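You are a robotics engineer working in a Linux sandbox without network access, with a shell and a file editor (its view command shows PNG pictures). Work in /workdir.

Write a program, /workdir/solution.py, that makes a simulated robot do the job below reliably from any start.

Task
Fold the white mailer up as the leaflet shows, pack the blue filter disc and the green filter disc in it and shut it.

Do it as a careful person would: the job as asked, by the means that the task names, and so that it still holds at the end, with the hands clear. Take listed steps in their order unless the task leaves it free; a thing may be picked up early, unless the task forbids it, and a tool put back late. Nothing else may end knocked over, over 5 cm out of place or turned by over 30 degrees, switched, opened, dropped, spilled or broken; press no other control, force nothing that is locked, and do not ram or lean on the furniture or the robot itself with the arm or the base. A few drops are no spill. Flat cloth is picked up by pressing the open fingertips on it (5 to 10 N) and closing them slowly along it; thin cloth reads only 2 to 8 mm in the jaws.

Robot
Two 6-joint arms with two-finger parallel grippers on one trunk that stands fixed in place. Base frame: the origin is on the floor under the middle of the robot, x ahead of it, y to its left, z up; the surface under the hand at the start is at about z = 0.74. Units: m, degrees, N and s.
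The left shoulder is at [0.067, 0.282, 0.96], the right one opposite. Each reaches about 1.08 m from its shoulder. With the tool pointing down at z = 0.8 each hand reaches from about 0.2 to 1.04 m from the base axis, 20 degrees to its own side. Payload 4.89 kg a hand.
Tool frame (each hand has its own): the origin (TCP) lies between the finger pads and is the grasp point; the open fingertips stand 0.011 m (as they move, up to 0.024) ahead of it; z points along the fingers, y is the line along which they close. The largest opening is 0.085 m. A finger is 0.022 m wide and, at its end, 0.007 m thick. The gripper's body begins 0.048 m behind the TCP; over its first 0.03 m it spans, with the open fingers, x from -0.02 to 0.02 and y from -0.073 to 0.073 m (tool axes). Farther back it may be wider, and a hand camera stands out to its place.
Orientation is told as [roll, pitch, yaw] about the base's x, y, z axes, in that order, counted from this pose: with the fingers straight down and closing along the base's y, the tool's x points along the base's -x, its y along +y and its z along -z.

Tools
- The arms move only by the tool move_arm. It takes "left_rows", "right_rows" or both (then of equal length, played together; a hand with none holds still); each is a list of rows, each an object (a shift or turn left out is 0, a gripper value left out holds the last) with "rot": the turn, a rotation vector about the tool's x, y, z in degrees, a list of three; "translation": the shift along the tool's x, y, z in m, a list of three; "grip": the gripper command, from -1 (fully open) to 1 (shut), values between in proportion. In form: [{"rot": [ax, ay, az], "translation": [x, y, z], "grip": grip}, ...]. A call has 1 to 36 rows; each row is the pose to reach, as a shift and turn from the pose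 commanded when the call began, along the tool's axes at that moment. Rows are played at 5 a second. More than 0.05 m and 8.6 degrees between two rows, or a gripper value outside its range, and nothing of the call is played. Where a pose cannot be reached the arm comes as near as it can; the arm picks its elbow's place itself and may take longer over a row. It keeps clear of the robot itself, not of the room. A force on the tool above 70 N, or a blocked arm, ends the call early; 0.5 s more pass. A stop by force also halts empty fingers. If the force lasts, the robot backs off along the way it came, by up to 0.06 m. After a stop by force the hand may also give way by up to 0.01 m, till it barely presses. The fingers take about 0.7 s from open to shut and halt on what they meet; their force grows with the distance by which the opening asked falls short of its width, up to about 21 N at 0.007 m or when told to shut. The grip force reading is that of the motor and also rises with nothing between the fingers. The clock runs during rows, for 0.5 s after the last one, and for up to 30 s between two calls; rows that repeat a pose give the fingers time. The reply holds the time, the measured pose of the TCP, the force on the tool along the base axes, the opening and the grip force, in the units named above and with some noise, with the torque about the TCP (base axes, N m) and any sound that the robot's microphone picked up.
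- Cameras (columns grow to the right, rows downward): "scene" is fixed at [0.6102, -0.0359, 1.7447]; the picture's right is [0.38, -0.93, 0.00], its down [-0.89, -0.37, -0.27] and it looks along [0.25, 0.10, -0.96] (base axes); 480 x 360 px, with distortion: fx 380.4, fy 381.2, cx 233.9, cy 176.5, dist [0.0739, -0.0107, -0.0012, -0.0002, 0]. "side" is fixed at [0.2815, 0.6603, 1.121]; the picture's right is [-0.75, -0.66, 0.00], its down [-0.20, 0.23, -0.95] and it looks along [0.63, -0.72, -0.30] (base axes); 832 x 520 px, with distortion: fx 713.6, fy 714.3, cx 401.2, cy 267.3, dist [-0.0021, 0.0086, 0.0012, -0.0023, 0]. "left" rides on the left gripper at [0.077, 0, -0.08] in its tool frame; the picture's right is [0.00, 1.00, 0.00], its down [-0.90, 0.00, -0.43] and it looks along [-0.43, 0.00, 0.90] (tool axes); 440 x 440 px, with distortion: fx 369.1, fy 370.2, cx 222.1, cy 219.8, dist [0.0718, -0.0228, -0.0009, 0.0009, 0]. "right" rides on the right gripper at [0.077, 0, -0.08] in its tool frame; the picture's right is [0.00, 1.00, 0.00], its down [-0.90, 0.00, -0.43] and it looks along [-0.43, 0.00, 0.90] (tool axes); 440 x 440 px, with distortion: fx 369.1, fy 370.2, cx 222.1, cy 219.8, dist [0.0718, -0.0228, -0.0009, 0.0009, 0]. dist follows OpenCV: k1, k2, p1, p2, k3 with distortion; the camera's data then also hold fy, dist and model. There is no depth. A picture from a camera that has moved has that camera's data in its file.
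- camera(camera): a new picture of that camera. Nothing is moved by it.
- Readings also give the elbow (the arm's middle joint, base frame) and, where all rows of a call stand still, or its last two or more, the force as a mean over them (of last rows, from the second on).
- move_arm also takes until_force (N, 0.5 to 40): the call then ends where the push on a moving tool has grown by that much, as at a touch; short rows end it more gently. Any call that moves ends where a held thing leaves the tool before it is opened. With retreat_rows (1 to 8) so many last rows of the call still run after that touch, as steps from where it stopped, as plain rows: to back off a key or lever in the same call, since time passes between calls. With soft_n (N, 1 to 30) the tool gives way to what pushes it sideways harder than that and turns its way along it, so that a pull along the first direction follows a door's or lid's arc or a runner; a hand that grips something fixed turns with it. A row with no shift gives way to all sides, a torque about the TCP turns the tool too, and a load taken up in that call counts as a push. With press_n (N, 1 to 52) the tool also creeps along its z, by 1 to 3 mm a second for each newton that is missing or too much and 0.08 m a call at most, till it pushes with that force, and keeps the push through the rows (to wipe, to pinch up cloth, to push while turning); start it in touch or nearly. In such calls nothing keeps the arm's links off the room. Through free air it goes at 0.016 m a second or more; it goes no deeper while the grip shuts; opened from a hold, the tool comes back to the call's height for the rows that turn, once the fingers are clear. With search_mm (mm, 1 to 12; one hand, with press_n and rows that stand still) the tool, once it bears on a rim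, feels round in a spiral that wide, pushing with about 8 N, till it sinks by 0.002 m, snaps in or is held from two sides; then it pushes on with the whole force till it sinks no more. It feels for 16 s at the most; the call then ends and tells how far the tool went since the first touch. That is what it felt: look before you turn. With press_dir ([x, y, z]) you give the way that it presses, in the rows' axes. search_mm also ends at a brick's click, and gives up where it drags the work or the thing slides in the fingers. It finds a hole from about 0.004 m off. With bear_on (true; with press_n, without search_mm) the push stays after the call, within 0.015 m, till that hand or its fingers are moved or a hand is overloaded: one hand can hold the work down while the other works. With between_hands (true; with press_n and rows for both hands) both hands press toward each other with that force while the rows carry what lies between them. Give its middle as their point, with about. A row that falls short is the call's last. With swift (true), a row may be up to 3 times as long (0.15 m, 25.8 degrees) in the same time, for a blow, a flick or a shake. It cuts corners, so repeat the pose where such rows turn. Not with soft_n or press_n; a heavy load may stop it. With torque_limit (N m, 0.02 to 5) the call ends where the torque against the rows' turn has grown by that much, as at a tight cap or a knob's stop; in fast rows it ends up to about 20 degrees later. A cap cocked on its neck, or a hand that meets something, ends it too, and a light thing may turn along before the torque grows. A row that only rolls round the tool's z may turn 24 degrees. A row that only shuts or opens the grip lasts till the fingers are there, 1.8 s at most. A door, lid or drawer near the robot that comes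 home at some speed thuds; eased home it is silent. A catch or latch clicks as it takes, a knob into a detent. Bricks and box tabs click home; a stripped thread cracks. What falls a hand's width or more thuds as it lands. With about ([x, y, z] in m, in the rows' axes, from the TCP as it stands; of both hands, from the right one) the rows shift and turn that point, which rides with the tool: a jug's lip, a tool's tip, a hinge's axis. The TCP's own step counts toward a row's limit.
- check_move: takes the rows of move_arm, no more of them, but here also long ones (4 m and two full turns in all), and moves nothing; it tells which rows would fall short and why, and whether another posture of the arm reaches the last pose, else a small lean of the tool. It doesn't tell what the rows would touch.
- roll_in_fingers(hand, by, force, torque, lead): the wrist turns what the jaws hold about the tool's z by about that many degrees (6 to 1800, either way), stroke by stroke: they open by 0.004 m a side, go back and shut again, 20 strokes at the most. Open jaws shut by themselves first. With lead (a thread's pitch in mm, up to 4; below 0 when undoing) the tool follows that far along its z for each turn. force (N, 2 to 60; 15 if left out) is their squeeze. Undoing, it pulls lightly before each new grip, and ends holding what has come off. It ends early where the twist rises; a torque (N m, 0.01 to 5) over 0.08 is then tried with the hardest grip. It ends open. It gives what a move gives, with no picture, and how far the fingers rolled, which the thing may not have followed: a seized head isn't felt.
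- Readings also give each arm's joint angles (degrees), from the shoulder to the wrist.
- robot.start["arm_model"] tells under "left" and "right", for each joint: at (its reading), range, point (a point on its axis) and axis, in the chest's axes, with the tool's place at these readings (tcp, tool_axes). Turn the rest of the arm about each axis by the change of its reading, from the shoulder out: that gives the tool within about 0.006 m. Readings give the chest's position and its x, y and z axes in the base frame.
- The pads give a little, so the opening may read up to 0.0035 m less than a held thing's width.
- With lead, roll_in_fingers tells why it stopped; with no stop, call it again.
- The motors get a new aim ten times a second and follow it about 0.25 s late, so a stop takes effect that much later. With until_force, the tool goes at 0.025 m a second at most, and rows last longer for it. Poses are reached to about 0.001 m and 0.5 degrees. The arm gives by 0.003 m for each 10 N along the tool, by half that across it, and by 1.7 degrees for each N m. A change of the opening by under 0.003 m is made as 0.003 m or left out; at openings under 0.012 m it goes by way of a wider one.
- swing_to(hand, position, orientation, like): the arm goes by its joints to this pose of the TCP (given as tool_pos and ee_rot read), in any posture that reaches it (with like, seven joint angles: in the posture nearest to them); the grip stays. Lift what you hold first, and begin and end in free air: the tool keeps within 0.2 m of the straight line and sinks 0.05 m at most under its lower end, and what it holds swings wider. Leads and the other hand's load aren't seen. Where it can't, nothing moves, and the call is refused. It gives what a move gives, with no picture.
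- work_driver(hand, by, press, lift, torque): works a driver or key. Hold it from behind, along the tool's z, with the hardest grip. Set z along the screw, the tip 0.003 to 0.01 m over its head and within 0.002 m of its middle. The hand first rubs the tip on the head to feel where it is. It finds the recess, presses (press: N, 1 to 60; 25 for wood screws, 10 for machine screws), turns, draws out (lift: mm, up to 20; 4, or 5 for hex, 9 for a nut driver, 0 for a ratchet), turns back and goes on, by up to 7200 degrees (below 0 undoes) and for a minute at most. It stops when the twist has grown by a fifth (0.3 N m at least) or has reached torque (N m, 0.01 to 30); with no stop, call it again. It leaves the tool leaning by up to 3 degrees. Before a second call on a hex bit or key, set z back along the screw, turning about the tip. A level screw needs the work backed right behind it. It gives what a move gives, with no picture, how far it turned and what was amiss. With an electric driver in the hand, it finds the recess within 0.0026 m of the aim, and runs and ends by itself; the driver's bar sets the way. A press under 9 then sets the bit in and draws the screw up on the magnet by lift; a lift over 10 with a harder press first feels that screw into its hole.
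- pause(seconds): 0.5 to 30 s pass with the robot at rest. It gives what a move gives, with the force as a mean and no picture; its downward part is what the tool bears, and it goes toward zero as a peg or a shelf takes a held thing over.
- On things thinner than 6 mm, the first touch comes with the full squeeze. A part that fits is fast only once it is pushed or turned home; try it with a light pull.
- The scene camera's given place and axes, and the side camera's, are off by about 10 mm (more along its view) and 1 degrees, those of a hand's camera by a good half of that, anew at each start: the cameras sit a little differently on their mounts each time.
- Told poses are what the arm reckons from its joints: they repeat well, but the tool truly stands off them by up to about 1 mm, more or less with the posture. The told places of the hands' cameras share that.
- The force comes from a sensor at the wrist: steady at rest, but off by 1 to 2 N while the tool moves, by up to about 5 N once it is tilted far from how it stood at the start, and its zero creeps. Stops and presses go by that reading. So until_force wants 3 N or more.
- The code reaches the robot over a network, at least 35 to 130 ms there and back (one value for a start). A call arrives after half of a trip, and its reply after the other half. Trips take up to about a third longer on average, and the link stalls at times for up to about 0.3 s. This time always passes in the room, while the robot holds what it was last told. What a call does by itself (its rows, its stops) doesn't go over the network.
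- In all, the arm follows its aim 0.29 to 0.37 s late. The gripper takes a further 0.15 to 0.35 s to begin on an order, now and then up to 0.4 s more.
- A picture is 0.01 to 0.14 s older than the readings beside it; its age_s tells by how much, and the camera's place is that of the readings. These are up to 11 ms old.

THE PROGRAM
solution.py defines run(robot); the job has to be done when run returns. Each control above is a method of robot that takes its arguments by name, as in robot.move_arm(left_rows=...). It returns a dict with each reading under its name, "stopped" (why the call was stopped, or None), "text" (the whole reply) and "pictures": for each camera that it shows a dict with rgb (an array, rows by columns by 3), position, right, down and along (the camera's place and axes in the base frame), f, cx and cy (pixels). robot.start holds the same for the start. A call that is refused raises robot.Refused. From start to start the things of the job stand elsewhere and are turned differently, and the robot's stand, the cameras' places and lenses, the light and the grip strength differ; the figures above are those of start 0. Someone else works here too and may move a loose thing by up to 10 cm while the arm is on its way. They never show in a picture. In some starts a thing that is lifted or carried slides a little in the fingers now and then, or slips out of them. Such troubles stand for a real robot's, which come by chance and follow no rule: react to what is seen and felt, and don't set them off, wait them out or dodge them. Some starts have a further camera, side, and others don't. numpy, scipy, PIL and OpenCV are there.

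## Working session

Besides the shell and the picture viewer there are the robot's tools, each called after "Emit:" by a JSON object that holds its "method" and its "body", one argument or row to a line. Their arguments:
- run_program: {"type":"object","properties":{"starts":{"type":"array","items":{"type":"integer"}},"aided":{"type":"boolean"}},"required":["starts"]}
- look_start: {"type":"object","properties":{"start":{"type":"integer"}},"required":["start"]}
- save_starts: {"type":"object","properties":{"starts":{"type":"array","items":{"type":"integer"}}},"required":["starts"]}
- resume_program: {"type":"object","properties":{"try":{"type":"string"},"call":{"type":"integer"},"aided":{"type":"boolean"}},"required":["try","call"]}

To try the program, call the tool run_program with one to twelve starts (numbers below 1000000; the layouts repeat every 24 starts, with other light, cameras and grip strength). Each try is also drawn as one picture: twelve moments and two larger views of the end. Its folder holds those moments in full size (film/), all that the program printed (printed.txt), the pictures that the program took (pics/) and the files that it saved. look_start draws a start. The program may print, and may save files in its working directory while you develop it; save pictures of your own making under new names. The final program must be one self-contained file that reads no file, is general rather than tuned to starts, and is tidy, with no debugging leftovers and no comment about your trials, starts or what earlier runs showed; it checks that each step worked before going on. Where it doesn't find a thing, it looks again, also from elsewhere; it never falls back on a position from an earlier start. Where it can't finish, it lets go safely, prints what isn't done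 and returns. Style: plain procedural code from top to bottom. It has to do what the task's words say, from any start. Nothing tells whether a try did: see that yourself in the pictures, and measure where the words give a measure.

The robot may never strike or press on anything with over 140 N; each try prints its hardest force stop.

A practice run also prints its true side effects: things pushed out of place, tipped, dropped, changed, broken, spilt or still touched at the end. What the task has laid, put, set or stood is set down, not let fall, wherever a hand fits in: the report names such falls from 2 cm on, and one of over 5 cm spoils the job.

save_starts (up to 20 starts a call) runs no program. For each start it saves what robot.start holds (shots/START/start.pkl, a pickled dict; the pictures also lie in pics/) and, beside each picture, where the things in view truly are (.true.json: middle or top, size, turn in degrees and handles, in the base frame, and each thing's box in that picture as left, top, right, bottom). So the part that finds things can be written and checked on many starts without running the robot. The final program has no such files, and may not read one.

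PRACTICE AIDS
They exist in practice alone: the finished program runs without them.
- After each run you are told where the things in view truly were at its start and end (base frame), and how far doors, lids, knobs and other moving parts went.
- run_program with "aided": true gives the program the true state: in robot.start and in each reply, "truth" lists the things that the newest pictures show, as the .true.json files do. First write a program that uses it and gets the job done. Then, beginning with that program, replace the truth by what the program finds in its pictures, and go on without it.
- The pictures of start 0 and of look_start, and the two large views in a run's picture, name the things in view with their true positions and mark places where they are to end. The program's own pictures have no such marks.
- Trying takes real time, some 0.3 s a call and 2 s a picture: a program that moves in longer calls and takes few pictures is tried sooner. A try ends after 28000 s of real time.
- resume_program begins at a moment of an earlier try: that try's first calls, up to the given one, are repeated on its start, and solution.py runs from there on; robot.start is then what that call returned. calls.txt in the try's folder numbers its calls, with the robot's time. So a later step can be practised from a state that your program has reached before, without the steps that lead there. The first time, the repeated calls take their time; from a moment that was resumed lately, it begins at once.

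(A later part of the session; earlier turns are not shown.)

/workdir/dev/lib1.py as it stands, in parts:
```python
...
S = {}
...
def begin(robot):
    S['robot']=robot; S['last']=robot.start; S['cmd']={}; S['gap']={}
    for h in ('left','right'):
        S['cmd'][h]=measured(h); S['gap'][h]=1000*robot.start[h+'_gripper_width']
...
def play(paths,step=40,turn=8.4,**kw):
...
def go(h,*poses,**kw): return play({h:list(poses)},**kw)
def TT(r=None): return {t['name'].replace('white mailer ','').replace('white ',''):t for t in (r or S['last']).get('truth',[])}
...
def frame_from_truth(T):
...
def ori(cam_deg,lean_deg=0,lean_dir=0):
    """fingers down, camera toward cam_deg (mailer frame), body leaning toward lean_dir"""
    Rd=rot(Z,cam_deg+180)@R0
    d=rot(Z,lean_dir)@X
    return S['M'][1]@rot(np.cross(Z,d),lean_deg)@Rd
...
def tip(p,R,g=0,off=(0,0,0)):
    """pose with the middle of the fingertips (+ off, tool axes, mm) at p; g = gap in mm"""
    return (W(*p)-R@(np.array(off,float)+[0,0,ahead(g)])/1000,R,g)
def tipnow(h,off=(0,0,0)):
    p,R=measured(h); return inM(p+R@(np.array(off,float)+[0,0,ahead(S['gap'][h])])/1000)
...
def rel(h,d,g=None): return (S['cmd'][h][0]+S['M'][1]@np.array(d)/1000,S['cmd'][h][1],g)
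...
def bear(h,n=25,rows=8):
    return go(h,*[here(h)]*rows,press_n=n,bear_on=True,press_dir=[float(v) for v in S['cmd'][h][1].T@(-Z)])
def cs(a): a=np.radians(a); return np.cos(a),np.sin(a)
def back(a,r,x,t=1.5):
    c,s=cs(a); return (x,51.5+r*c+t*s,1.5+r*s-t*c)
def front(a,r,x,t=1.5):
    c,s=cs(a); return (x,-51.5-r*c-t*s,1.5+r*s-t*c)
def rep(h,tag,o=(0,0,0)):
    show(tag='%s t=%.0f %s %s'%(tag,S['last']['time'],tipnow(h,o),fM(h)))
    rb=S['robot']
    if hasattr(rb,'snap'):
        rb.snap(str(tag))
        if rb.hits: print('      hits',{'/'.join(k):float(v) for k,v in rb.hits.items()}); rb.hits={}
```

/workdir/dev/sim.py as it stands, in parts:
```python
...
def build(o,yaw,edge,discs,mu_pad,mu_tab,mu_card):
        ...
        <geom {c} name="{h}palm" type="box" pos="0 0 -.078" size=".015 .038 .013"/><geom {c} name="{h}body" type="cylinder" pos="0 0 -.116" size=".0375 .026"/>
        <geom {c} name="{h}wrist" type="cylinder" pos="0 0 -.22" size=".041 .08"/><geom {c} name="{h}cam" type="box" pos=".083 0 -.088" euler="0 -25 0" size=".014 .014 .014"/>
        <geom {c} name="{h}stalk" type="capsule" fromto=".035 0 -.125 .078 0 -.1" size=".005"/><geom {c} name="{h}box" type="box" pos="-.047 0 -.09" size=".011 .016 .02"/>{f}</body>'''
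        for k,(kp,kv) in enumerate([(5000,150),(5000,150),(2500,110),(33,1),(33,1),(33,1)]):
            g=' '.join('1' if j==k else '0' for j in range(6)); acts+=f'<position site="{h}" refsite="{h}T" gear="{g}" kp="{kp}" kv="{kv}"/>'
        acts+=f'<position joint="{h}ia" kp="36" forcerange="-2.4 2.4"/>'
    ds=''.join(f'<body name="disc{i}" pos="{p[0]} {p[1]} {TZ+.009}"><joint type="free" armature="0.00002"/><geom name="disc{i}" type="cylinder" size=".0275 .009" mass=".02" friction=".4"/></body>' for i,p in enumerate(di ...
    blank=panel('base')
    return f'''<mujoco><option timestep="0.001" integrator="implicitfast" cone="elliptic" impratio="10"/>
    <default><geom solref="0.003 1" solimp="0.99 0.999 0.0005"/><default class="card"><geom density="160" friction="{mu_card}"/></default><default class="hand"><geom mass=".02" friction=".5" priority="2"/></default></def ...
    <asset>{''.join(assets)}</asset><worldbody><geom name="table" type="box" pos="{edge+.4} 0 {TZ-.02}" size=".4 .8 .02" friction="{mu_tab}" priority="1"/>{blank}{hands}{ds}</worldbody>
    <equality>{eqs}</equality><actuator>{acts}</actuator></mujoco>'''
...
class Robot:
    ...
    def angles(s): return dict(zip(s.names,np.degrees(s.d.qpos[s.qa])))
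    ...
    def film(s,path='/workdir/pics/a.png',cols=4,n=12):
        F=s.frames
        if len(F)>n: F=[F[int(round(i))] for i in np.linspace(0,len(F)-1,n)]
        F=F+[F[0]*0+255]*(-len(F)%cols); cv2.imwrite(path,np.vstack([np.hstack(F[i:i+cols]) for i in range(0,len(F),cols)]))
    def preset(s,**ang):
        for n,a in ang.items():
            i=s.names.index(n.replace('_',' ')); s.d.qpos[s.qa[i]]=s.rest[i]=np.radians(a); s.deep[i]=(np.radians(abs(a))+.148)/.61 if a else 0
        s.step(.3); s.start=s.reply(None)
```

```bash
cd /workdir/dev && cat > t2.py <<'E'
import sys,mujoco; from sim import Robot
exec(open('lib1.py').read())
def con(rb,body):
    b=rb.d.body(body); M=b.xmat.reshape(3,3); f=np.zeros(6); out=''
    for i in range(rb.d.ncon):
        c=rb.d.contact[i]; n=[rb.m.geom(g).name for g in (c.geom1,c.geom2)]
        if any(k.startswith('leftpad') for k in n):
            mujoco.mj_contactForce(rb.m,rb.d,i,f); out+=' %s p%s n%s f%s d%.2f;'%(n[0][:8],M.T@(c.pos-b.xpos)*1000,M.T@c.frame[:3],f[:3],c.dist*1000)
    print('     ',out)
def back_wall():
    Rh=ori(-90,65,-90); o=(-11,0,0); R=ori(110)
    play({Rr:[tip((-10,-20,60),Rh,0,(11,0,0)),tip((-10,-20,4),Rh,0,(11,0,0))],L:[tip((-88,210,50),R,0,o),tip((-88,210,5),R,0,o)]})
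    bear(Rr,25); rep(Rr,'hold')
    go(L,*[tip((-88,210,0),R,0,o)]*2)
    go(L,tip((-83,196,0),R,0,o),step=1,until_force=3); x0,y0,_=tipnow(L,o); rep(L,'touch',o)
    r0=y0-51.5
    for a in range(0,30,3):
        go(L,tip(back(a,r0-1.2-a*0.10,x0+0.5),R,0,o)); rep(L,a,o); con(rb,'left_lid_wing')
for mu in (0.8,):
    rb=Robot(mu_pad=mu,o=(.675,.08)); rb.view=(-80,15); begin(rb); frame_from_truth(TT()); back_wall()
E
python3 t2.py 2>&1 | cut -c1-260
```

```text
hold t=7 [-10.  -15.7  12.9] [-0.   3.9 25. ] | [0.  0.  1.6] -90.0 0 
touch t=10 [-85.2 202.   -0. ] [-1.1  2.9  0. ] | [ 0.  -0.1  1.6] -90.0 0 
0 t=10 [-85.2 202.    0. ] [-2.1  5.7  0.2] | [ 0.  -0.1  1.6] -90.0 0 
       left_lid p[-9.6 41.4  1.5] n[-0.4  0.9  0. ] f[ 4.1 -0.  -0. ] d-0.01; left_lid p[-10.3  41.1   1.5] n[-0.4  0.9  0. ] f[ 1.9 -0.   0.1] d-0.01;
3 t=11 [-85.2 201.8   7.8] [-2.2  6.7  0. ] | [ 0.  -0.1  1.6] -90.0 0 BW=2 L=2
       left_lid p[-10.3  41.1  -1.2] n[-0.4  0.9 -0. ] f[ 7.  -0.3 -0.4] d-0.02;
6 t=11 [-85.2 201.2  15.6] [-2.3  7.5  0.3] | [ 0.  -0.2  1.6] -90.0 0 BW=3 L=4
       left_lid p[-10.3  41.1  -1.1] n[-0.4  0.9  0. ] f[ 7.8 -0.4 -0.7] d-0.02;
9 t=12 [-85.2 200.   23.4] [-2.5  7.8  0.6] | [ 0.  -0.2  1.6] -90.0 0 BW=5 L=6
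       left_lid p[-10.3  41.1  -1.1] n[-0.4  0.9 -0. ] f[ 8.2 -0.4 -1. ] d-0.02;
12 t=12 [-85.2 198.4  31.1] [-2.6  8.   1. ] | [ 0.  -0.3  1.6] -90.0 0 BW=7 L=9
       left_lid p[-10.3  41.1  -1.1] n[-0.4  0.9 -0. ] f[ 8.4 -0.4 -1.2] d-0.02;
15 t=13 [-85.3 196.4  38.8] [-2.6  8.   1.3] | [ 0.  -0.3  1.6] -90.0 0 BW=8 LLW=2 L=11
       left_lid p[-10.3  41.1  -1.1] n[-0.4  0.9  0. ] f[ 8.3 -0.3 -1.5] d-0.02;
18 t=13 [-85.3 193.9  46.2] [-2.6  7.8  1.5] | [ 0.  -0.4  1.6] -90.0 0 BW=10 LLW=2 L=13
       left_lid p[-10.4  41.1  -1. ] n[-0.4  0.9 -0. ] f[ 8.2 -0.3 -1.8] d-0.02;
21 t=14 [-85.2 190.9  53.4] [-2.5  6.6  1.4] | [ 0.1 -0.4  1.6] -90.0 0 BW=11 LLW=3 L=16
       left_lid p[-10.4  41.1  -1. ] n[-0.4  0.9 -0. ] f[ 6.9  0.  -1.9] d-0.02;
24 t=14 [-85.2 187.4  60.2] [-2.2  4.9  1. ] | [ 0.1 -0.4  1.6] -90.0 0 BW=12 LLW=3 L=20
       left_lid p[-10.3  41.1  -0.9] n[-0.4  0.9 -0. ] f[ 5.1  0.5 -1.8] d-0.01;
27 t=15 [-85.1 183.6  66.9] [-1.9  3.7  0.6] | [ 0.1 -0.4  1.6] -90.0 0 BW=13 LLW=3 L=23
       left_lid p[-10.3  41.1  -0.8] n[-0.4  0.9 -0. ] f[ 3.8  0.6 -1.8] d-0.01;
```

```bash
cd /workdir/dev && cat > st1.py <<'E'
def pdir(h,v): return [float(c) for c in S['cmd'][h][1].T@S['M'][1]@np.array(v,float)]
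def back_lift():
    Rh=ori(-90,68,-90); o=(-11,0,0); R=ori(180,12,-90)
    play({Rr:[tip((0,-20,60),Rh,0,(11,0,0)),tip((0,-20,4),Rh,0,(11,0,0))],L:[tip((-76,229,50),R,0,o),tip((-76,229,5),R,0,o)]})
    bear(Rr,40); rep(Rr,'hold')
    go(L,*[tip((-76,229,0.7),R,0,o)]*2)
    go(L,tip((-58,229,0.7),R,0,o),step=1,until_force=3); x0,y0,_=tipnow(L,o); rep(L,'touch',o)
    go(L,*[tip(back(a,177.5-a*.04,x0+.3,0.8),ori(180,12+a*.3,-90),0,o) for a in [0,0,0,1,2,4]+list(range(6,62,3))],press_n=4.5,press_dir=pdir(L,X)); rep(L,'lifted',o)
    go(L,rel(L,(-3,18,-35)),rel(L,(-25,25,-45))); rep(L,'off',o)
def back_sweep():
    R=ori(90,50,180)
    go(L,tip((-170,190,90),R),tip((-150,175,25),R),tip((-105,175,22),R)); rep(L,'under')
    for aa in ((20,30,40,50),(60,70,80),(90,100,110)):
        go(L,*[tip(back(a,120,-105,10),R) for a in aa],step=15); rep(L,aa[-1])
    R=ori(90,30,180)
    go(L,tip(back(120,100,-85,10),R),tip(back(125,70,-55,10),R),tip(back(128,48,-45,10),R),step=15); rep(L,128)
    for a in (140,150,158):
        go(L,tip(back(a,48,-45,10),R),step=6); rep(L,a)
    go(L,*[tip(back(a,r,x,10),R) for a,r,x in((140,50,-50),(125,75,-80),(105,105,-115),(90,120,-160))],step=20); rep(L,'off')
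E
cat > t2.py <<'E'
import sys,mujoco; from sim import Robot
exec(open('lib1.py').read()); exec(open('st1.py').read())
for mu in (0.6,):
    rb=Robot(mu_pad=mu,o=(.67,.08)); rb.view=(-70,15); begin(rb); frame_from_truth(TT()); back_lift(); back_sweep()
rb.film()
E
python3 t2.py 2>&1 | cut -c1-260
```

```text
hold t=5 [ -0.  -16.3  13.2] [-0.   5.6 39.9] | [ 0.  -0.1  1.5] -90.0 0 
touch t=8 [-66.9 229.    0.7] [-3.  -0.   0.1] | [ 0.  -0.1  1.6] -90.0 0 
lifted t=13 [-65.4 140.1 152.9] [-4.1  1.7  0.9] | [ 0.5 -0.4  1.6] -90.5 0 BW=52 L=11 TF=2
off t=14 [-90.4 165.1 107.9] [ 0.  0. -0.] | [ 0.5 -0.4  1.6] -90.5 0 BW=20
under t=17 [-105.  175.   22.] [-0.1  0.1 -0. ] | [ 0.5 -0.5  1.6] -90.5 0 BW=21
50 t=19 [-105.3  136.5   86.9] [-1.1  0.9 -0.7] | [ 0.5 -0.5  1.6] -90.5 0 BW=48 LLW=11 L=7
80 t=21 [-105.1   82.5  117.9] [-0.2  1.3 -0.1] | [ 0.5 -0.6  1.6] -90.5 0 BW=76 LLW=7 L=8
110 t=22 [-105.2   20.1  117.9] [-0.4  1.1  0.6] | [ 0.5 -0.6  1.6] -90.5 0 BW=105 LLW=7 L=8
128 t=24 [-47.1  31.5  50.7] [-3.6  8.5 13.7] | [ 0.4 -0.7  1.6] -90.4 0 BW=124 LBE=-7 RBE=-7
140 t=25 [-48.3  26.5  49.2] [-5.2 25.2 24.7] | [-0.2 -2.7  1.5] -89.3 0 BW=126 LBE=-13 RBE=-13
150 t=25 [-47.7  15.7  40.1] [-2.4  0.7  7. ] | [-0.6 -4.4  1.6] -88.4 0 BW=139 LBE=-72 RBE=-72
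158 t=26 [-46.2  12.3  33.7] [ 0.5  6.1 14.4] | [-0.6 -4.4  1.6] -88.3 0 BW=147 LBE=-87 L=-6 RBE=-89
      hits {'rightbox/tuck_flap': 0.6, 'left_back_ear/leftfolb': 8.7}
off t=28 [-160.    61.5  121.5] [-0. -0.  0.] | [-0.6 -4.3  1.6] -88.3 0 BW=82 LBE=-44 RBE=-46
```

View /workdir/pics/a.png

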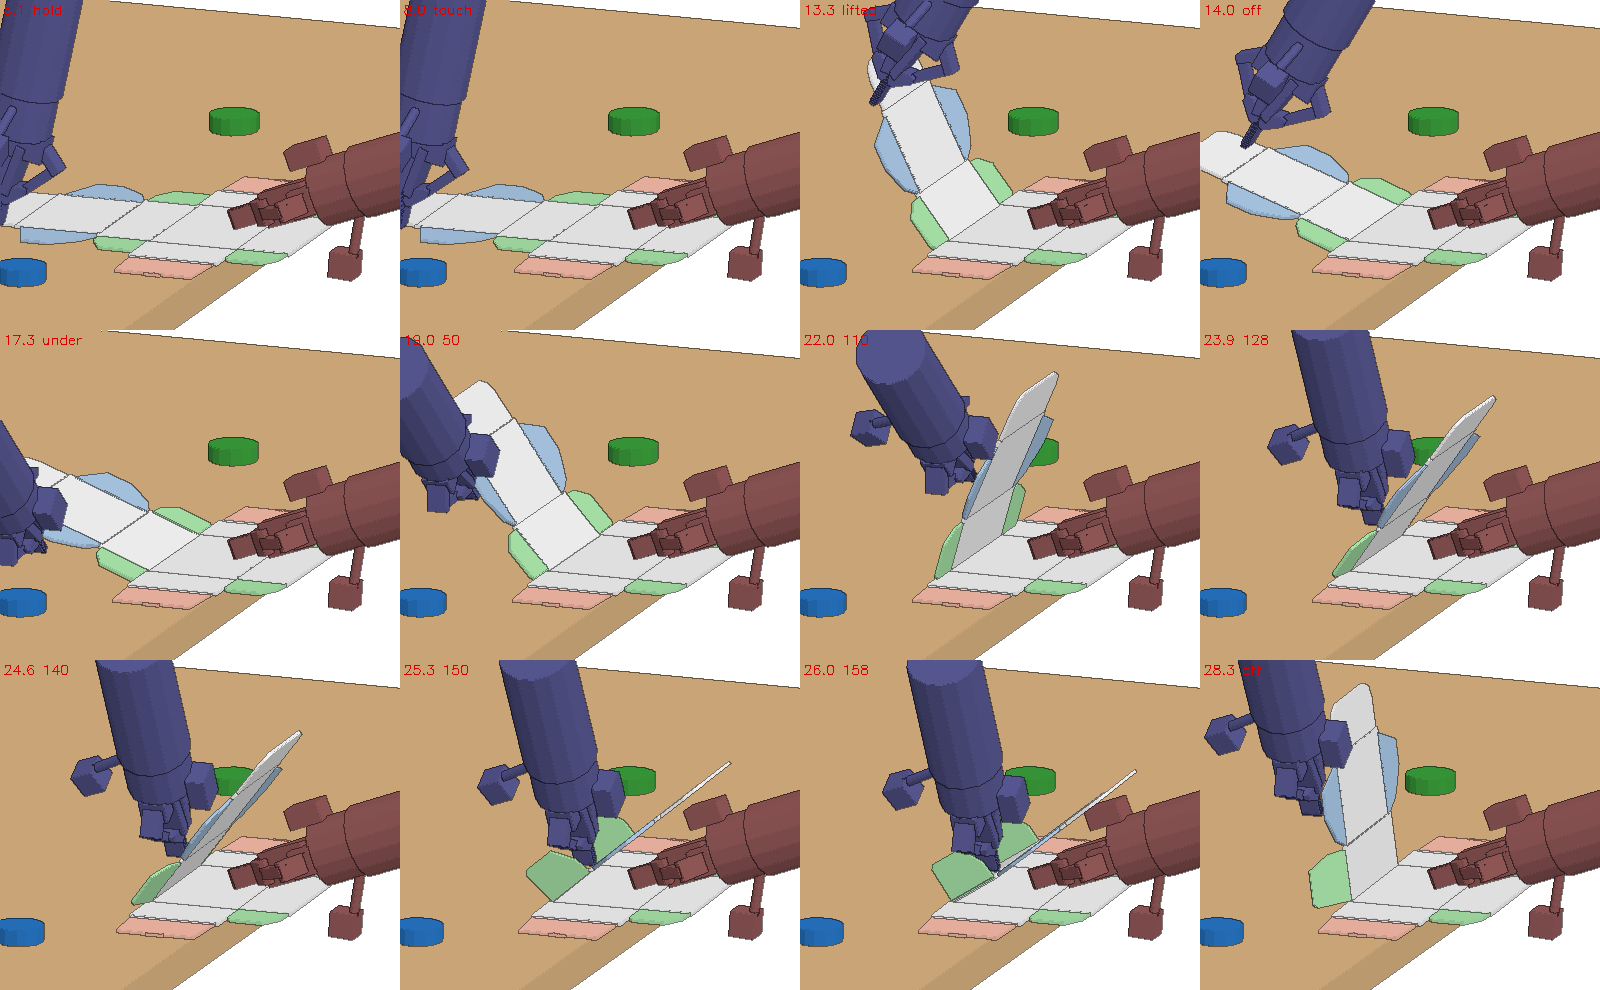

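```bash
cd /workdir/dev && cat > st2.py <<'E'
def HAND(s): return L if s<0 else Rr
def mo(s,cam,lean=0,d=0):
    """orientation written for the left side (s=-1), mirrored for the right"""
    return ori(cam,lean,d) if s<0 else ori(180-cam,lean,180-d)
def mp(s,x,y,z): return (-s*x,y,z)
def hold_base(s,x=-45,y=10,n=25):
    h=HAND(s); R=mo(s,-110,22,200)
    go(h,tip(mp(s,x-20,y-15,110),R),tip(mp(s,x,y,40),R),tip(mp(s,x,y,8),R)); bear(h,n,6); rep(h,'hold')
def front_wall(top=135):
    R=ori(-90,45,-90)
    go(L,tip((-45,-160,90),R),tip((-45,-150,-20),R),tip((-45,-108,-30),R)); rep(L,'under')
    go(L,*[tip(front(a,46,-45,13),R) for a in range(0,100,10)],step=15); rep(L,90)
    go(L,*[tip(front(a,46,-45,t),R) for a,t in ((110,8),(120,5),(top,2))],step=8); rep(L,top)
    go(L,*[tip(front(a,46,-45,13),R) for a in (110,90,70,55)],tip((-60,-120,90),R),step=25); rep(L,'off')
def front_ear(s):
    h=HAND(s); R=mo(s,180,8,180); g=60
    def P(x,yi,z,gg=g): return tip(mp(s,x,yi-gg/2,z),R,gg)
    go(h,P(-115,-105,110),P(-115,-105,25)); rep(h,'behind')
    go(h,P(-113,-45,18),P(-110,-35,18),P(-100,-28,18),step=15); rep(h,'60')
    go(h,P(-66,-28,18),step=12); rep(h,'130')
    go(h,*[tip(mp(s,-64,-50,18),R,44)]*2,tip(mp(s,-64,-52,18),R,30),*[tip(mp(s,-64,-52,18),R,14)]*4); rep(h,'hem')
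    go(h,*[tip(mp(s,-64,-52,18),R,50)]*3,tip(mp(s,-64,-52,95),R,50),step=15); rep(h,'off')
def back_ear(s):
    h=HAND(s); R=mo(s,180,38,180)
    def P(x,y,z,R): return tip(mp(s,x,y,z),R)
    go(h,P(-190,20,110,R),P(-180,95,60,R),P(-113,95,22,R)); rep(h,'behind')
    R2=mo(s,200,38,200)
    go(h,P(-113,55,18,R),P(-108,30,16,R2),step=15); rep(h,'50')
    R3=mo(s,230,25,230); R4=mo(s,250,20,260)
    go(h,P(-85,15,14,R3),P(-62,18,12,R4),step=12); rep(h,'110')
    go(h,P(-52,32,10,R4),step=8); rep(h,'140')
    go(h,P(-50,42,10,R4),step=8); rep(h,'160')
    go(h,P(-52,25,40,R4),P(-60,5,100,R4),step=15); rep(h,'off')
E
cat > t3.py <<'E'
import sys,mujoco; from sim import Robot
exec(open('lib1.py').read()); exec(open('st1.py').read()); exec(open('st2.py').read())
rb=Robot(mu_pad=.6,o=(.67,.08)); rb.view=(-50,35); rb.preset(back_wall=70); begin(rb); frame_from_truth(TT())
hold_base(1); front_wall(); front_ear(-1); back_ear(-1)
rb.film(n=16)
E
python3 t3.py 2>&1 | cut -c1-260
```

```text
hold t=5 [45.8 10.   6.1] [-3.2  3.1 24.8] | [ 0.  -0.   1.6] -90.0 0 BW=67
under t=8 [ -45. -108.  -30.] [ 0.  0. -0.] | [ 0.1 -0.1  1.6] -90.0 0 BW=67
90 t=10 [-44.9 -65.3  47.5] [ 0.3 -2.9 -0.8] | [0.1 0.3 1.6] -90.3 0 BW=67 FW=84
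135 t=12 [-45.2 -26.6  42.2] [ -1.1 -15.6  16.7] | [0.3 2.6 1.6] -91.7 0 BW=67 FW=122 LFE=-4 RFE=-4
      hits {'front_wall/rightinna': 19.7}
off t=14 [ -60. -120.   90.] [ 0. -0.  0.] | [0.3 2.5 1.6] -91.7 0 BW=67 FW=65
behind t=17 [-115. -135.   25.] [ 0.  0. -0.] | [0.3 2.5 1.6] -91.7 0 BW=67 FW=65
60 t=19 [-100.3  -58.1   18.4] [-1.5 -0.6  0.8] | [0.9 3.4 1.6] -92.3 0 BW=67 FW=87 LFE=72
      hits {'left_front_ear/leftfola': 16.9}
130 t=20 [-66.3 -57.8  18.3] [-1.4  0.7  0.7] | [0.9 3.3 1.6] -92.3 0 BW=67 FW=66 LFE=138
hem t=21 [-63.6 -50.7  18. ] [1.9 5.2 0. ] | [ 0.4 -0.1  1.6] -90.2 0 BW=67 FW=83 LFE=161
off t=23 [-64. -52.  95.] [-0. -0.  0.] | [ 0.4 -0.1  1.6] -90.2 0 BW=67 FW=66 LFE=90
behind t=25 [-113.   95.   22.] [ 0. -0. -0.] | [ 0.4 -0.1  1.6] -90.2 0 BW=67 FW=66 LFE=90
50 t=27 [-108.3   30.3   16.1] [-1.1  1.5  0.2] | [ 0.4 -0.1  1.6] -90.2 0 BW=85 FW=66 LBE=52 LFE=90
      hits {'rightbox/right_lid_wing': 0.4}
110 t=29 [-62.3  17.8  12.4] [-1.3 -0.7  0.8] | [ 0.4 -0.1  1.6] -90.2 0 BW=73 FW=66 LBE=132 LFE=90
140 t=30 [-52.2  31.7  10.3] [-1.1 -1.   0.6] | [ 0.5 -0.1  1.6] -90.2 0 BW=64 FW=66 LBE=157 LFE=90
160 t=30 [-50.9  40.4  12.3] [-3.8 -5.8  5. ] | [0.5 0.1 1.6] -90.3 0 BW=38 FW=66 LBE=161 LFE=90
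off t=32 [-60.   5. 100.] [-0. -0.  0.] | [0.5 0.1 1.6] -90.3 0 BW=67 FW=66 LBE=90 LFE=90
```

View /workdir/pics/a.png

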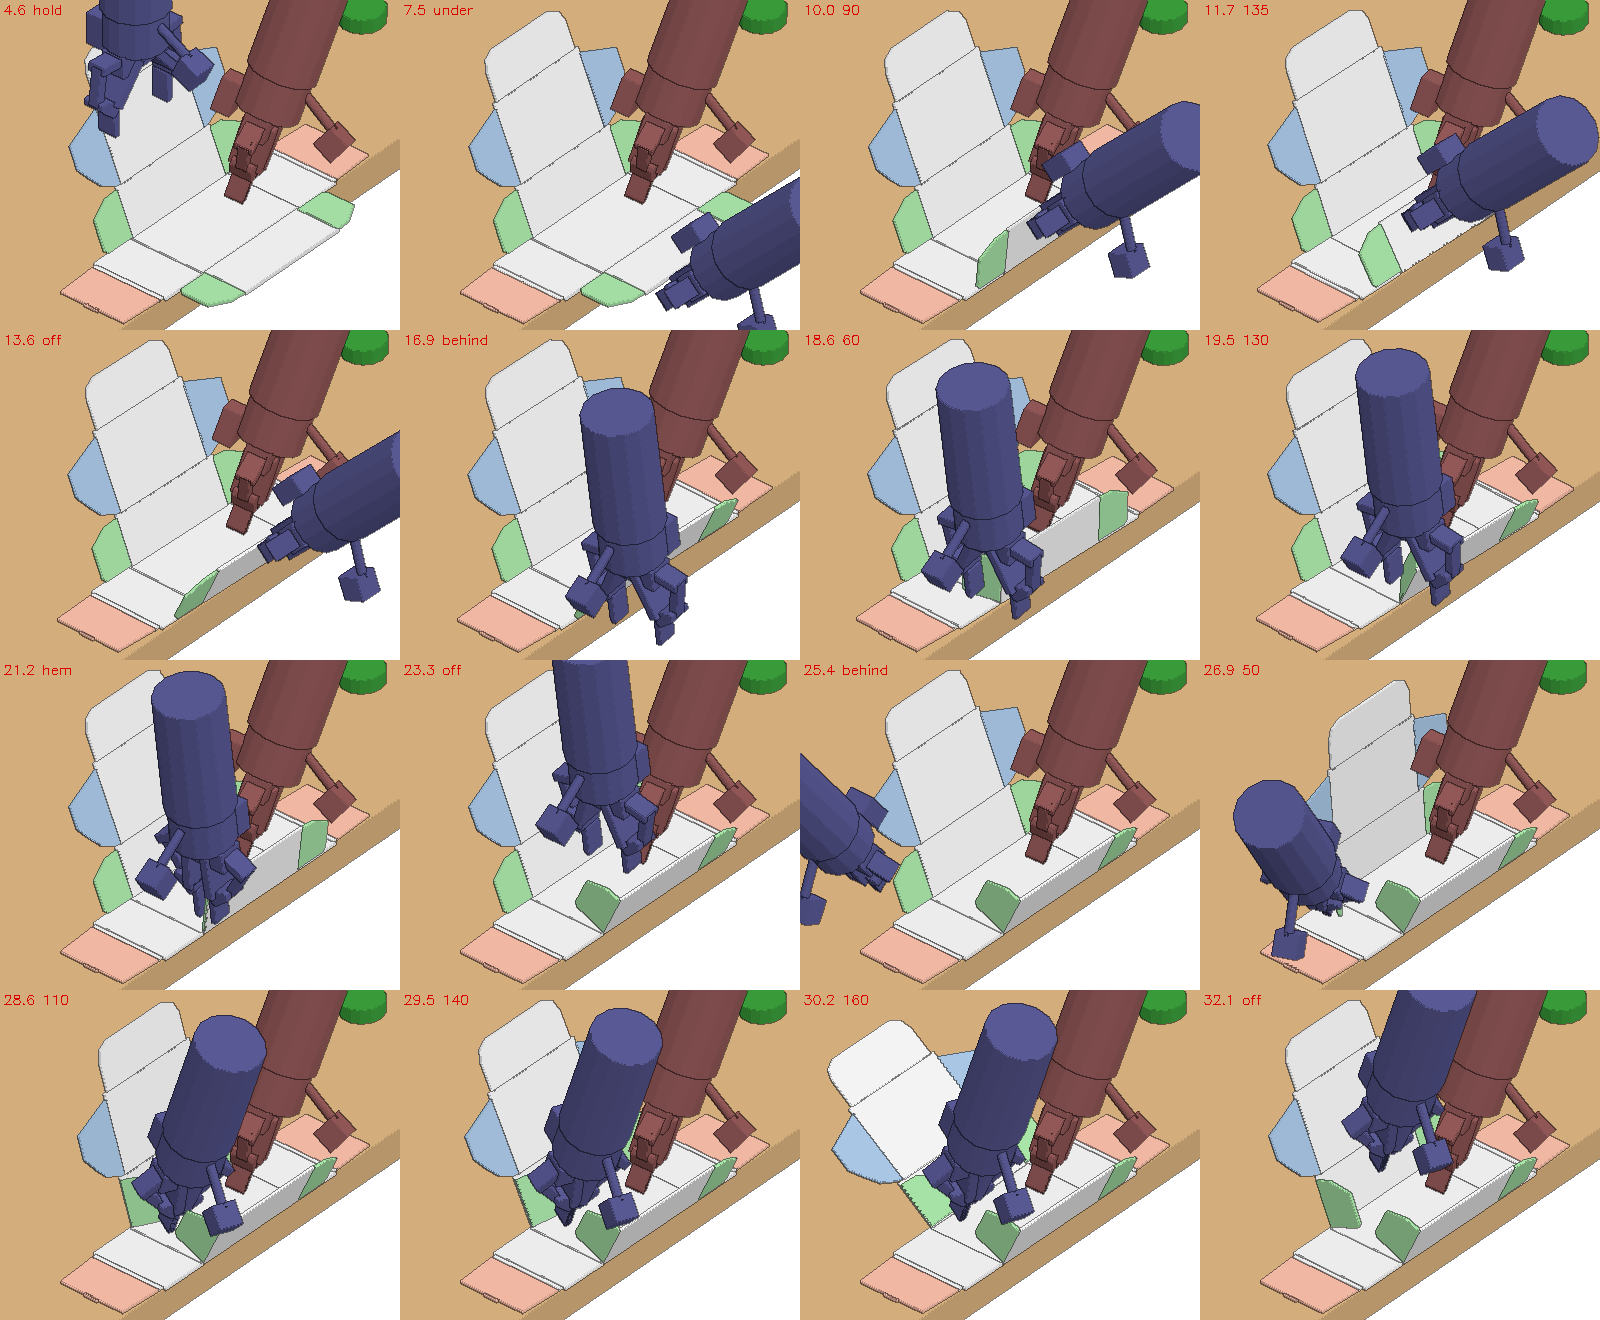

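```bash
cd /workdir/dev && cat > st3.py <<'E'
def side(a,r,y,t=1.5):
    c,s=cs(a); return (-83.2-r*c-t*s,y,1.5+r*s-t*c)
def side_lift(s):
    h=HAND(s); o=(-11,0,0); R=mo(s,-90)
    go(h,tip(mp(s,-193,-58,70),R,0,o),tip(mp(s,-193,-58,5),R,0,o))
    go(h,*[tip(mp(s,-193,-58,0),R,0,o)]*2)
    go(h,tip(mp(s,-193,-36,0),R,0,o),step=1,until_force=3); _,y0,_=tipnow(h,o); rep(h,'touch',o)
    go(h,*[tip(mp(s,*side(a,110-a*.03,y0+.3)),R,0,o) for a in [0,0,0,1,2,4]+list(range(6,62,4))],press_n=4.5,press_dir=pdir(h,Y)); rep(h,'lifted',o)
    go(h,rel(h,(s*22,-3,-22)),rel(h,(s*40,-15,-30))); rep(h,'off',o)
def side_roll(s):
    h=HAND(s)
    def P(x,z,lean,g=0):   # inner finger's pad corner at x,z
        R=mo(s,-90,lean,180); d=R.T@S['M'][1]@np.array([-s,0,0])
        return tip(mp(s,x,0,z),R,g,(0,np.sign(d[1])*g/2,0))
    go(h,P(-240,70,45),P(-225,20,45),P(-188,22,45)); rep(h,'under')
    go(h,*[P(side(a,108,0,8)[0],side(a,108,0,8)[2],45) for a in range(20,91,10)],step=15); rep(h,90)
    go(h,P(-72,110,38),P(-55,104,30),step=10); rep(h,'45')
    go(h,P(-42,88,20,20),P(-38,72,10,45),step=10); rep(h,'90')
    go(h,P(-38,55,0,65),step=8); rep(h,'120')
    go(h,P(-40,25,0,62),step=8); rep(h,'140')
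    R=mo(s,-90)
    go(h,*[tip(mp(s,x,0,z),R,g) for x,z,g in ((-74,23,50),(-77,21,38),(-79,19,26),(-80,18,16),(-80,18,9),(-80,18,9),(-80,18,9))]); rep(h,'hem')
    go(h,*[tip(mp(s,-80,0,22),R,40)]*3,tip(mp(s,-80,0,100),R,40),step=15); rep(h,'off')
E
cat > t3.py <<'E'
import sys,mujoco; from sim import Robot
exec(open('lib1.py').read())
for i in '123': exec(open(f'st{i}.py').read())
rb=Robot(mu_pad=.6,o=(.67,.08)); rb.view=(-15,25); rb.preset(back_wall=70,front_wall=68,left_front_ear=88,left_back_ear=88,right_front_ear=88,right_back_ear=88); begin(rb); frame_from_truth(TT())
hold_base(1,-45,0,40); side_lift(-1); side_roll(-1)
rb.film(n=16)
E
python3 t3.py 2>&1 | cut -c1-260
```

```text
hold t=5 [46.2  0.1  6. ] [-5.1  5.  38.9] | [ 0.1 -0.   1.6] -90.0 0 BW=67 FW=68 LBE=88 LFE=88 RBE=88 RFE=87
touch t=10 [-193.   -45.9    0. ] [-0.  -2.6  0.3] | [ 0.3 -0.   1.6] -90.1 0 BW=67 FW=67 LBE=88 LFE=88 RBE=88 RFE=86
      hits {'right_front_ear/rightinnb': 0.1}
lifted t=14 [-141.8  -23.9   92.5] [-0. -0.  0.] | [0.6 0.6 1.6] -90.6 0 BW=67 FW=68 LBE=88 LFE=88 RBE=88 RFE=86
      hits {'right_front_ear/rightinnb': 0.5}
off t=15 [-181.8  -38.9   62.5] [ 0.  0. -0.] | [0.6 0.6 1.6] -90.6 0 BW=67 FW=68 LBE=88 LFE=88 RBE=88 RFE=85
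      hits {'right_front_ear/rightinnb': 0.1}
under t=17 [-188.   -0.   22.] [ 0. -0. -0.] | [0.6 0.6 1.6] -90.6 0 BW=67 FW=68 LBE=88 LFE=88 RBE=88 RFE=85
90 t=20 [-91.2   0.  109.5] [ 0. -0. -0.] | [0.6 0.6 1.6] -90.6 0 BW=67 FW=67 LBE=88 LFE=88 RBE=88 RFE=85
      hits {'right_front_ear/rightinnb': 4.2}
45 t=22 [-55.   0. 104.] [ 0. -0. -0.] | [0.6 0.6 1.6] -90.6 0 BW=67 FW=68 LBE=88 LFE=88 RBE=88 RFE=85
      hits {'right_front_ear/rightinnb': 0.1}
90 t=23 [-60.2   0.   68.1] [ 0. -0. -0.] | [0.6 0.6 1.6] -90.6 0 BW=67 FW=67 LBE=88 LFE=88 RBE=88 RFE=85
      hits {'right_front_ear/rightinnb': 0.1}
120 t=24 [-70.5  -0.   55. ] [ 0. -0. -0.] | [0.6 0.6 1.6] -90.6 0 BW=67 FW=67 LBE=88 LFE=88 RBE=88 RFE=85
140 t=25 [-71.  -0.  25.] [ 0. -0. -0.] | [0.6 0.6 1.6] -90.6 0 BW=67 FW=67 LBE=88 LFE=88 RBE=88 RFE=86
      hits {'right_front_ear/rightinnb': 0.1}
hem t=27 [-80.  -0.  18.] [0. 0. 0.] | [0.7 0.7 1.6] -90.7 0 BW=67 FW=68 LBE=88 LFE=88 RBE=88 RFE=85
off t=29 [-80.  -0. 100.] [ 0. -0.  0.] | [0.7 0.7 1.6] -90.7 0 BW=67 FW=67 LBE=88 LFE=88 RBE=88 RFE=85
```

View /workdir/pics/a.png

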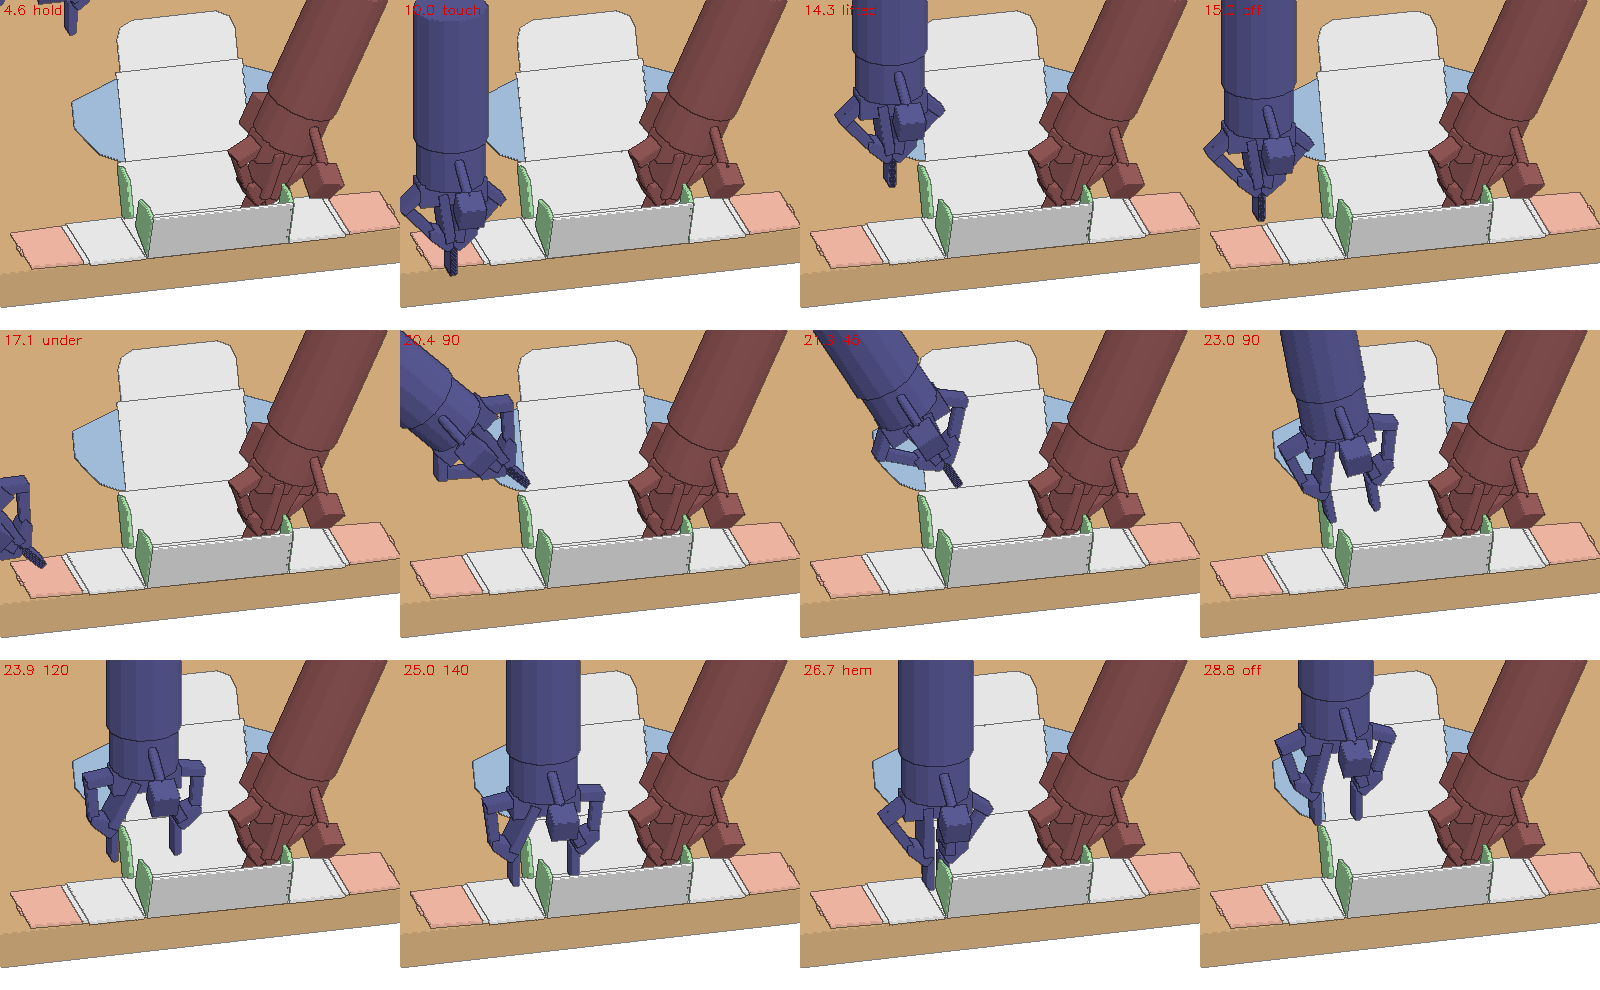

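```bash
cd /workdir/dev && cat > t4.py <<'E'
import sys,mujoco; from sim import Robot
exec(open('lib1.py').read())
for i in '123': exec(open(f'st{i}.py').read())
def con(rb,body):
    b=rb.d.body(body); M=b.xmat.reshape(3,3); f=np.zeros(6); out=''
    for i in range(rb.d.ncon):
        c=rb.d.contact[i]; n=[rb.m.geom(g).name for g in (c.geom1,c.geom2)]
        if any(k.startswith('leftpad') for k in n) and not all('pad' in k for k in n):
            mujoco.mj_contactForce(rb.m,rb.d,i,f); out+=' %s p%s n%s f%s;'%(n[0][:6],M.T@(c.pos-b.xpos)*1000,M.T@c.frame[:3],f[:3])
    a=rb.angles(); print('  %.2f'%rb.d.time,round(a['left outer wall'],1),round(a['left wall top'],1),out)
rb=Robot(mu_pad=.6,o=(.67,.08)); rb.view=(-15,25); rb.preset(back_wall=70,front_wall=68,left_front_ear=88,left_back_ear=88,right_front_ear=88,right_back_ear=88); begin(rb); frame_from_truth(TT())
hold_base(1,-45,0,40); rb.every=.2; rb.snap=lambda *a: con(rb,'left_inner_wall') if 9.9<rb.d.time<13 else None
side_lift(-1)
E
python3 t4.py 2>&1 | cut -c1-260
```

```text
hold t=5 [46.2  0.1  6. ] [-5.1  5.  38.9] | [ 0.1 -0.   1.6] -90.0 0 BW=67 FW=68 LBE=88 LFE=88 RBE=88 RFE=87
touch t=10 [-193.   -45.9    0. ] [-0.  -2.6  0.3] | [ 0.3 -0.   1.6] -90.1 0 BW=67 FW=67 LBE=88 LFE=88 RBE=88 RFE=86
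  10.04 -0.3 0.0  left_i p[-36.4 -46.4   1.5] n[-0.1 -1.   0. ] f[ 2.8 -0.1  0.1];
      hits {'right_front_ear/rightinnb': 0.1}
  10.11 -0.2 0.0  left_i p[-36.4 -46.4   1.5] n[-0.1 -1.   0. ] f[ 2.6 -0.4  0.1];
  10.32 -0.1 -0.1  left_i p[-36.4 -46.4   1.5] n[-0.1 -1.   0. ] f[ 4.1 -0.8 -0. ];
  10.53 -0.1 -0.0  left_i p[-36.5 -46.4   1.5] n[-0.1 -1.   0. ] f[ 4.3 -0.7  0.1];
  10.74 0.1 0.0  left_i p[-36.5 -46.4   1.5] n[-0.1 -1.   0. ] f[ 4.  -0.6  0.1];
  10.95 0.9 0.4  left_i p[-36.5 -46.4   1.5] n[-0.1 -1.   0. ] f[ 4.1 -0.6  0.2];
  11.16 2.0 0.9  left_i p[-36.5 -46.4   1.5] n[-0.1 -1.   0. ] f[ 4.1 -0.6  0.3];
  11.37 3.7 1.6  left_i p[-36.6 -46.4   1.5] n[-0.1 -1.   0. ] f[ 4.2 -0.6  0.3];
  11.58 6.1 2.6  left_i p[-36.7 -46.4   1.5] n[-0.1 -1.   0. ] f[ 4.2 -0.7  0.6];
  11.79 9.3 3.8  left_i p[-36.8 -46.3   1.5] n[-0.1 -1.   0. ] f[ 4.3 -0.8  1.2];
  12.00 11.8 5.2  left_i p[-37.1 -46.3   1.1] n[-0.1 -1.  -0. ] f[ 4.4 -0.4  1. ];
  12.21 -0.2 0.2 
  12.42 -0.1 -0.1 
  12.63 -0.1 0.1 
  12.84 -0.2 0.0 
lifted t=14 [-141.8  -23.9   92.5] [-0. -0.  0.] | [0.6 0.6 1.6] -90.6 0 BW=67 FW=68 LBE=88 LFE=88 RBE=88 RFE=86
      hits {'right_front_ear/rightinnb': 0.5}
off t=15 [-181.8  -38.9   62.5] [ 0.  0. -0.] | [0.6 0.6 1.6] -90.6 0 BW=67 FW=68 LBE=88 LFE=88 RBE=88 RFE=85
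      hits {'right_front_ear/rightinnb': 0.1}
```

```bash
cd /workdir/dev && python3 -c "
import mujoco; print([k for k in dir(mujoco.mjtEnableBit) if k.startswith('mj')],[k for k in dir(mujoco.mjtDisableBit) if k.startswith('mj')])"; sed -i 's/impratio="10"\/>/impratio="10" noslip_iterations="3"\/>/' sim.py; python3 t4.py 2>&1 | cut -c1-200
```

```text
['mjENBL_DIAGEXACT', 'mjENBL_ENERGY', 'mjENBL_FWDINV', 'mjENBL_INVDISCRETE', 'mjENBL_OVERRIDE', 'mjENBL_SLEEP', 'mjNENABLE'] ['mjDSBL_ACTUATION', 'mjDSBL_AUTORESET', 'mjDSBL_CLAMPCTRL', 'mjDSBL_CONSTRAINT', 'mjDSBL_CONTACT', 'mjDSBL_DAMPER', 'mjDSBL_EQUALITY', 'mjDSBL_EULERDAMP', 'mjDSBL_FILTERPARENT', 'mjDSBL_FRICTIONLOSS', 'mjDSBL_GRAVITY', 'mjDSBL_ISLAND', 'mjDSBL_LIMIT', 'mjDSBL_MIDPHASE', 'mjDSBL_MULTICCD', 'mjDSBL_NATIVECCD', 'mjDSBL_REFSAFE', 'mjDSBL_SENSOR', 'mjDSBL_SPRING', 'mjDSBL_WARMSTART', 'mjNDISABLE']
hold t=5 [46.1  0.1  6. ] [-5.5  5.3 39.3] | [ 0.1 -0.1  1.6] -90.0 0 BW=67 FW=68 LBE=88 LFE=88 RBE=88 RFE=87
touch t=10 [-193.   -46.1   -0. ] [ 0.  -2.9  0. ] | [ 0.6 -0.5  1.6] -90.2 0 BW=67 FW=68 LBE=88 LFE=88 RBE=88 RFE=87
  10.00 -0.2 0.0  left_i p[-36.7 -46.4   1.5] n[-0.1 -1.   0. ] f[ 2.9 -0.2  0.1];
      hits {'right_front_ear/rightinnb': 0.2}
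  10.11 -0.2 0.0  left_i p[-36.7 -46.4   1.5] n[-0.1 -1.   0. ] f[ 3.7 -0.6  0. ];
  10.32 -0.2 0.0  left_i p[-36.7 -46.3   1.5] n[-0.1 -1.   0. ] f[ 4.8 -1.2 -0.3];
  10.53 -0.2 0.0  left_i p[-36.7 -46.3   1.5] n[-0.1 -1.   0. ] f[ 4.1 -0.9  0.1];
  10.74 0.2 0.1  left_i p[-36.7 -46.4   1.5] n[-0.1 -1.   0. ] f[ 4.5 -1.   0.1];
  10.95 1.1 0.4  left_i p[-36.7 -46.3   1.5] n[-0.1 -1.   0. ] f[ 3.9 -0.9  0.2];
  11.16 2.4 1.0  left_i p[-36.8 -46.3   1.5] n[-0.1 -1.   0. ] f[ 1.8 -0.6  0.9];
  11.37 4.0 1.6  left_i p[-36.8 -46.3   1.5] n[-0.1 -1.   0. ] f[ 4.2 -1.   0.5];
  11.58 6.8 2.7  left_i p[-36.9 -46.3   1.5] n[-0.1 -1.   0. ] f[ 4.1 -1.1  0.8];
  11.79 10.0 3.9  left_i p[-37.1 -46.3   1.5] n[-0.1 -1.   0. ] f[ 3.4 -1.2  1. ];
  12.00 12.6 5.3  left_i p[-37.3 -46.3   0.7] n[-0.1 -1.   0. ] f[ 3.5 -0.5  1.1];
  12.21 0.5 0.1 
  12.42 -0.0 0.0 
  12.63 -0.1 -0.0 
  12.84 -0.2 -0.0 
lifted t=14 [-141.8  -24.9   92.5] [-0. -0.  0.] | [ 1.1 -0.1  1.6] -90.8 0 BW=67 FW=68 LBE=88 LFE=88 RBE=88 RFE=88
off t=15 [-181.8  -39.9   62.5] [ 0.  0. -0.] | [ 1.2 -0.1  1.6] -90.8 0 BW=67 FW=68 LBE=88 LFE=88 RBE=88 RFE=88
```

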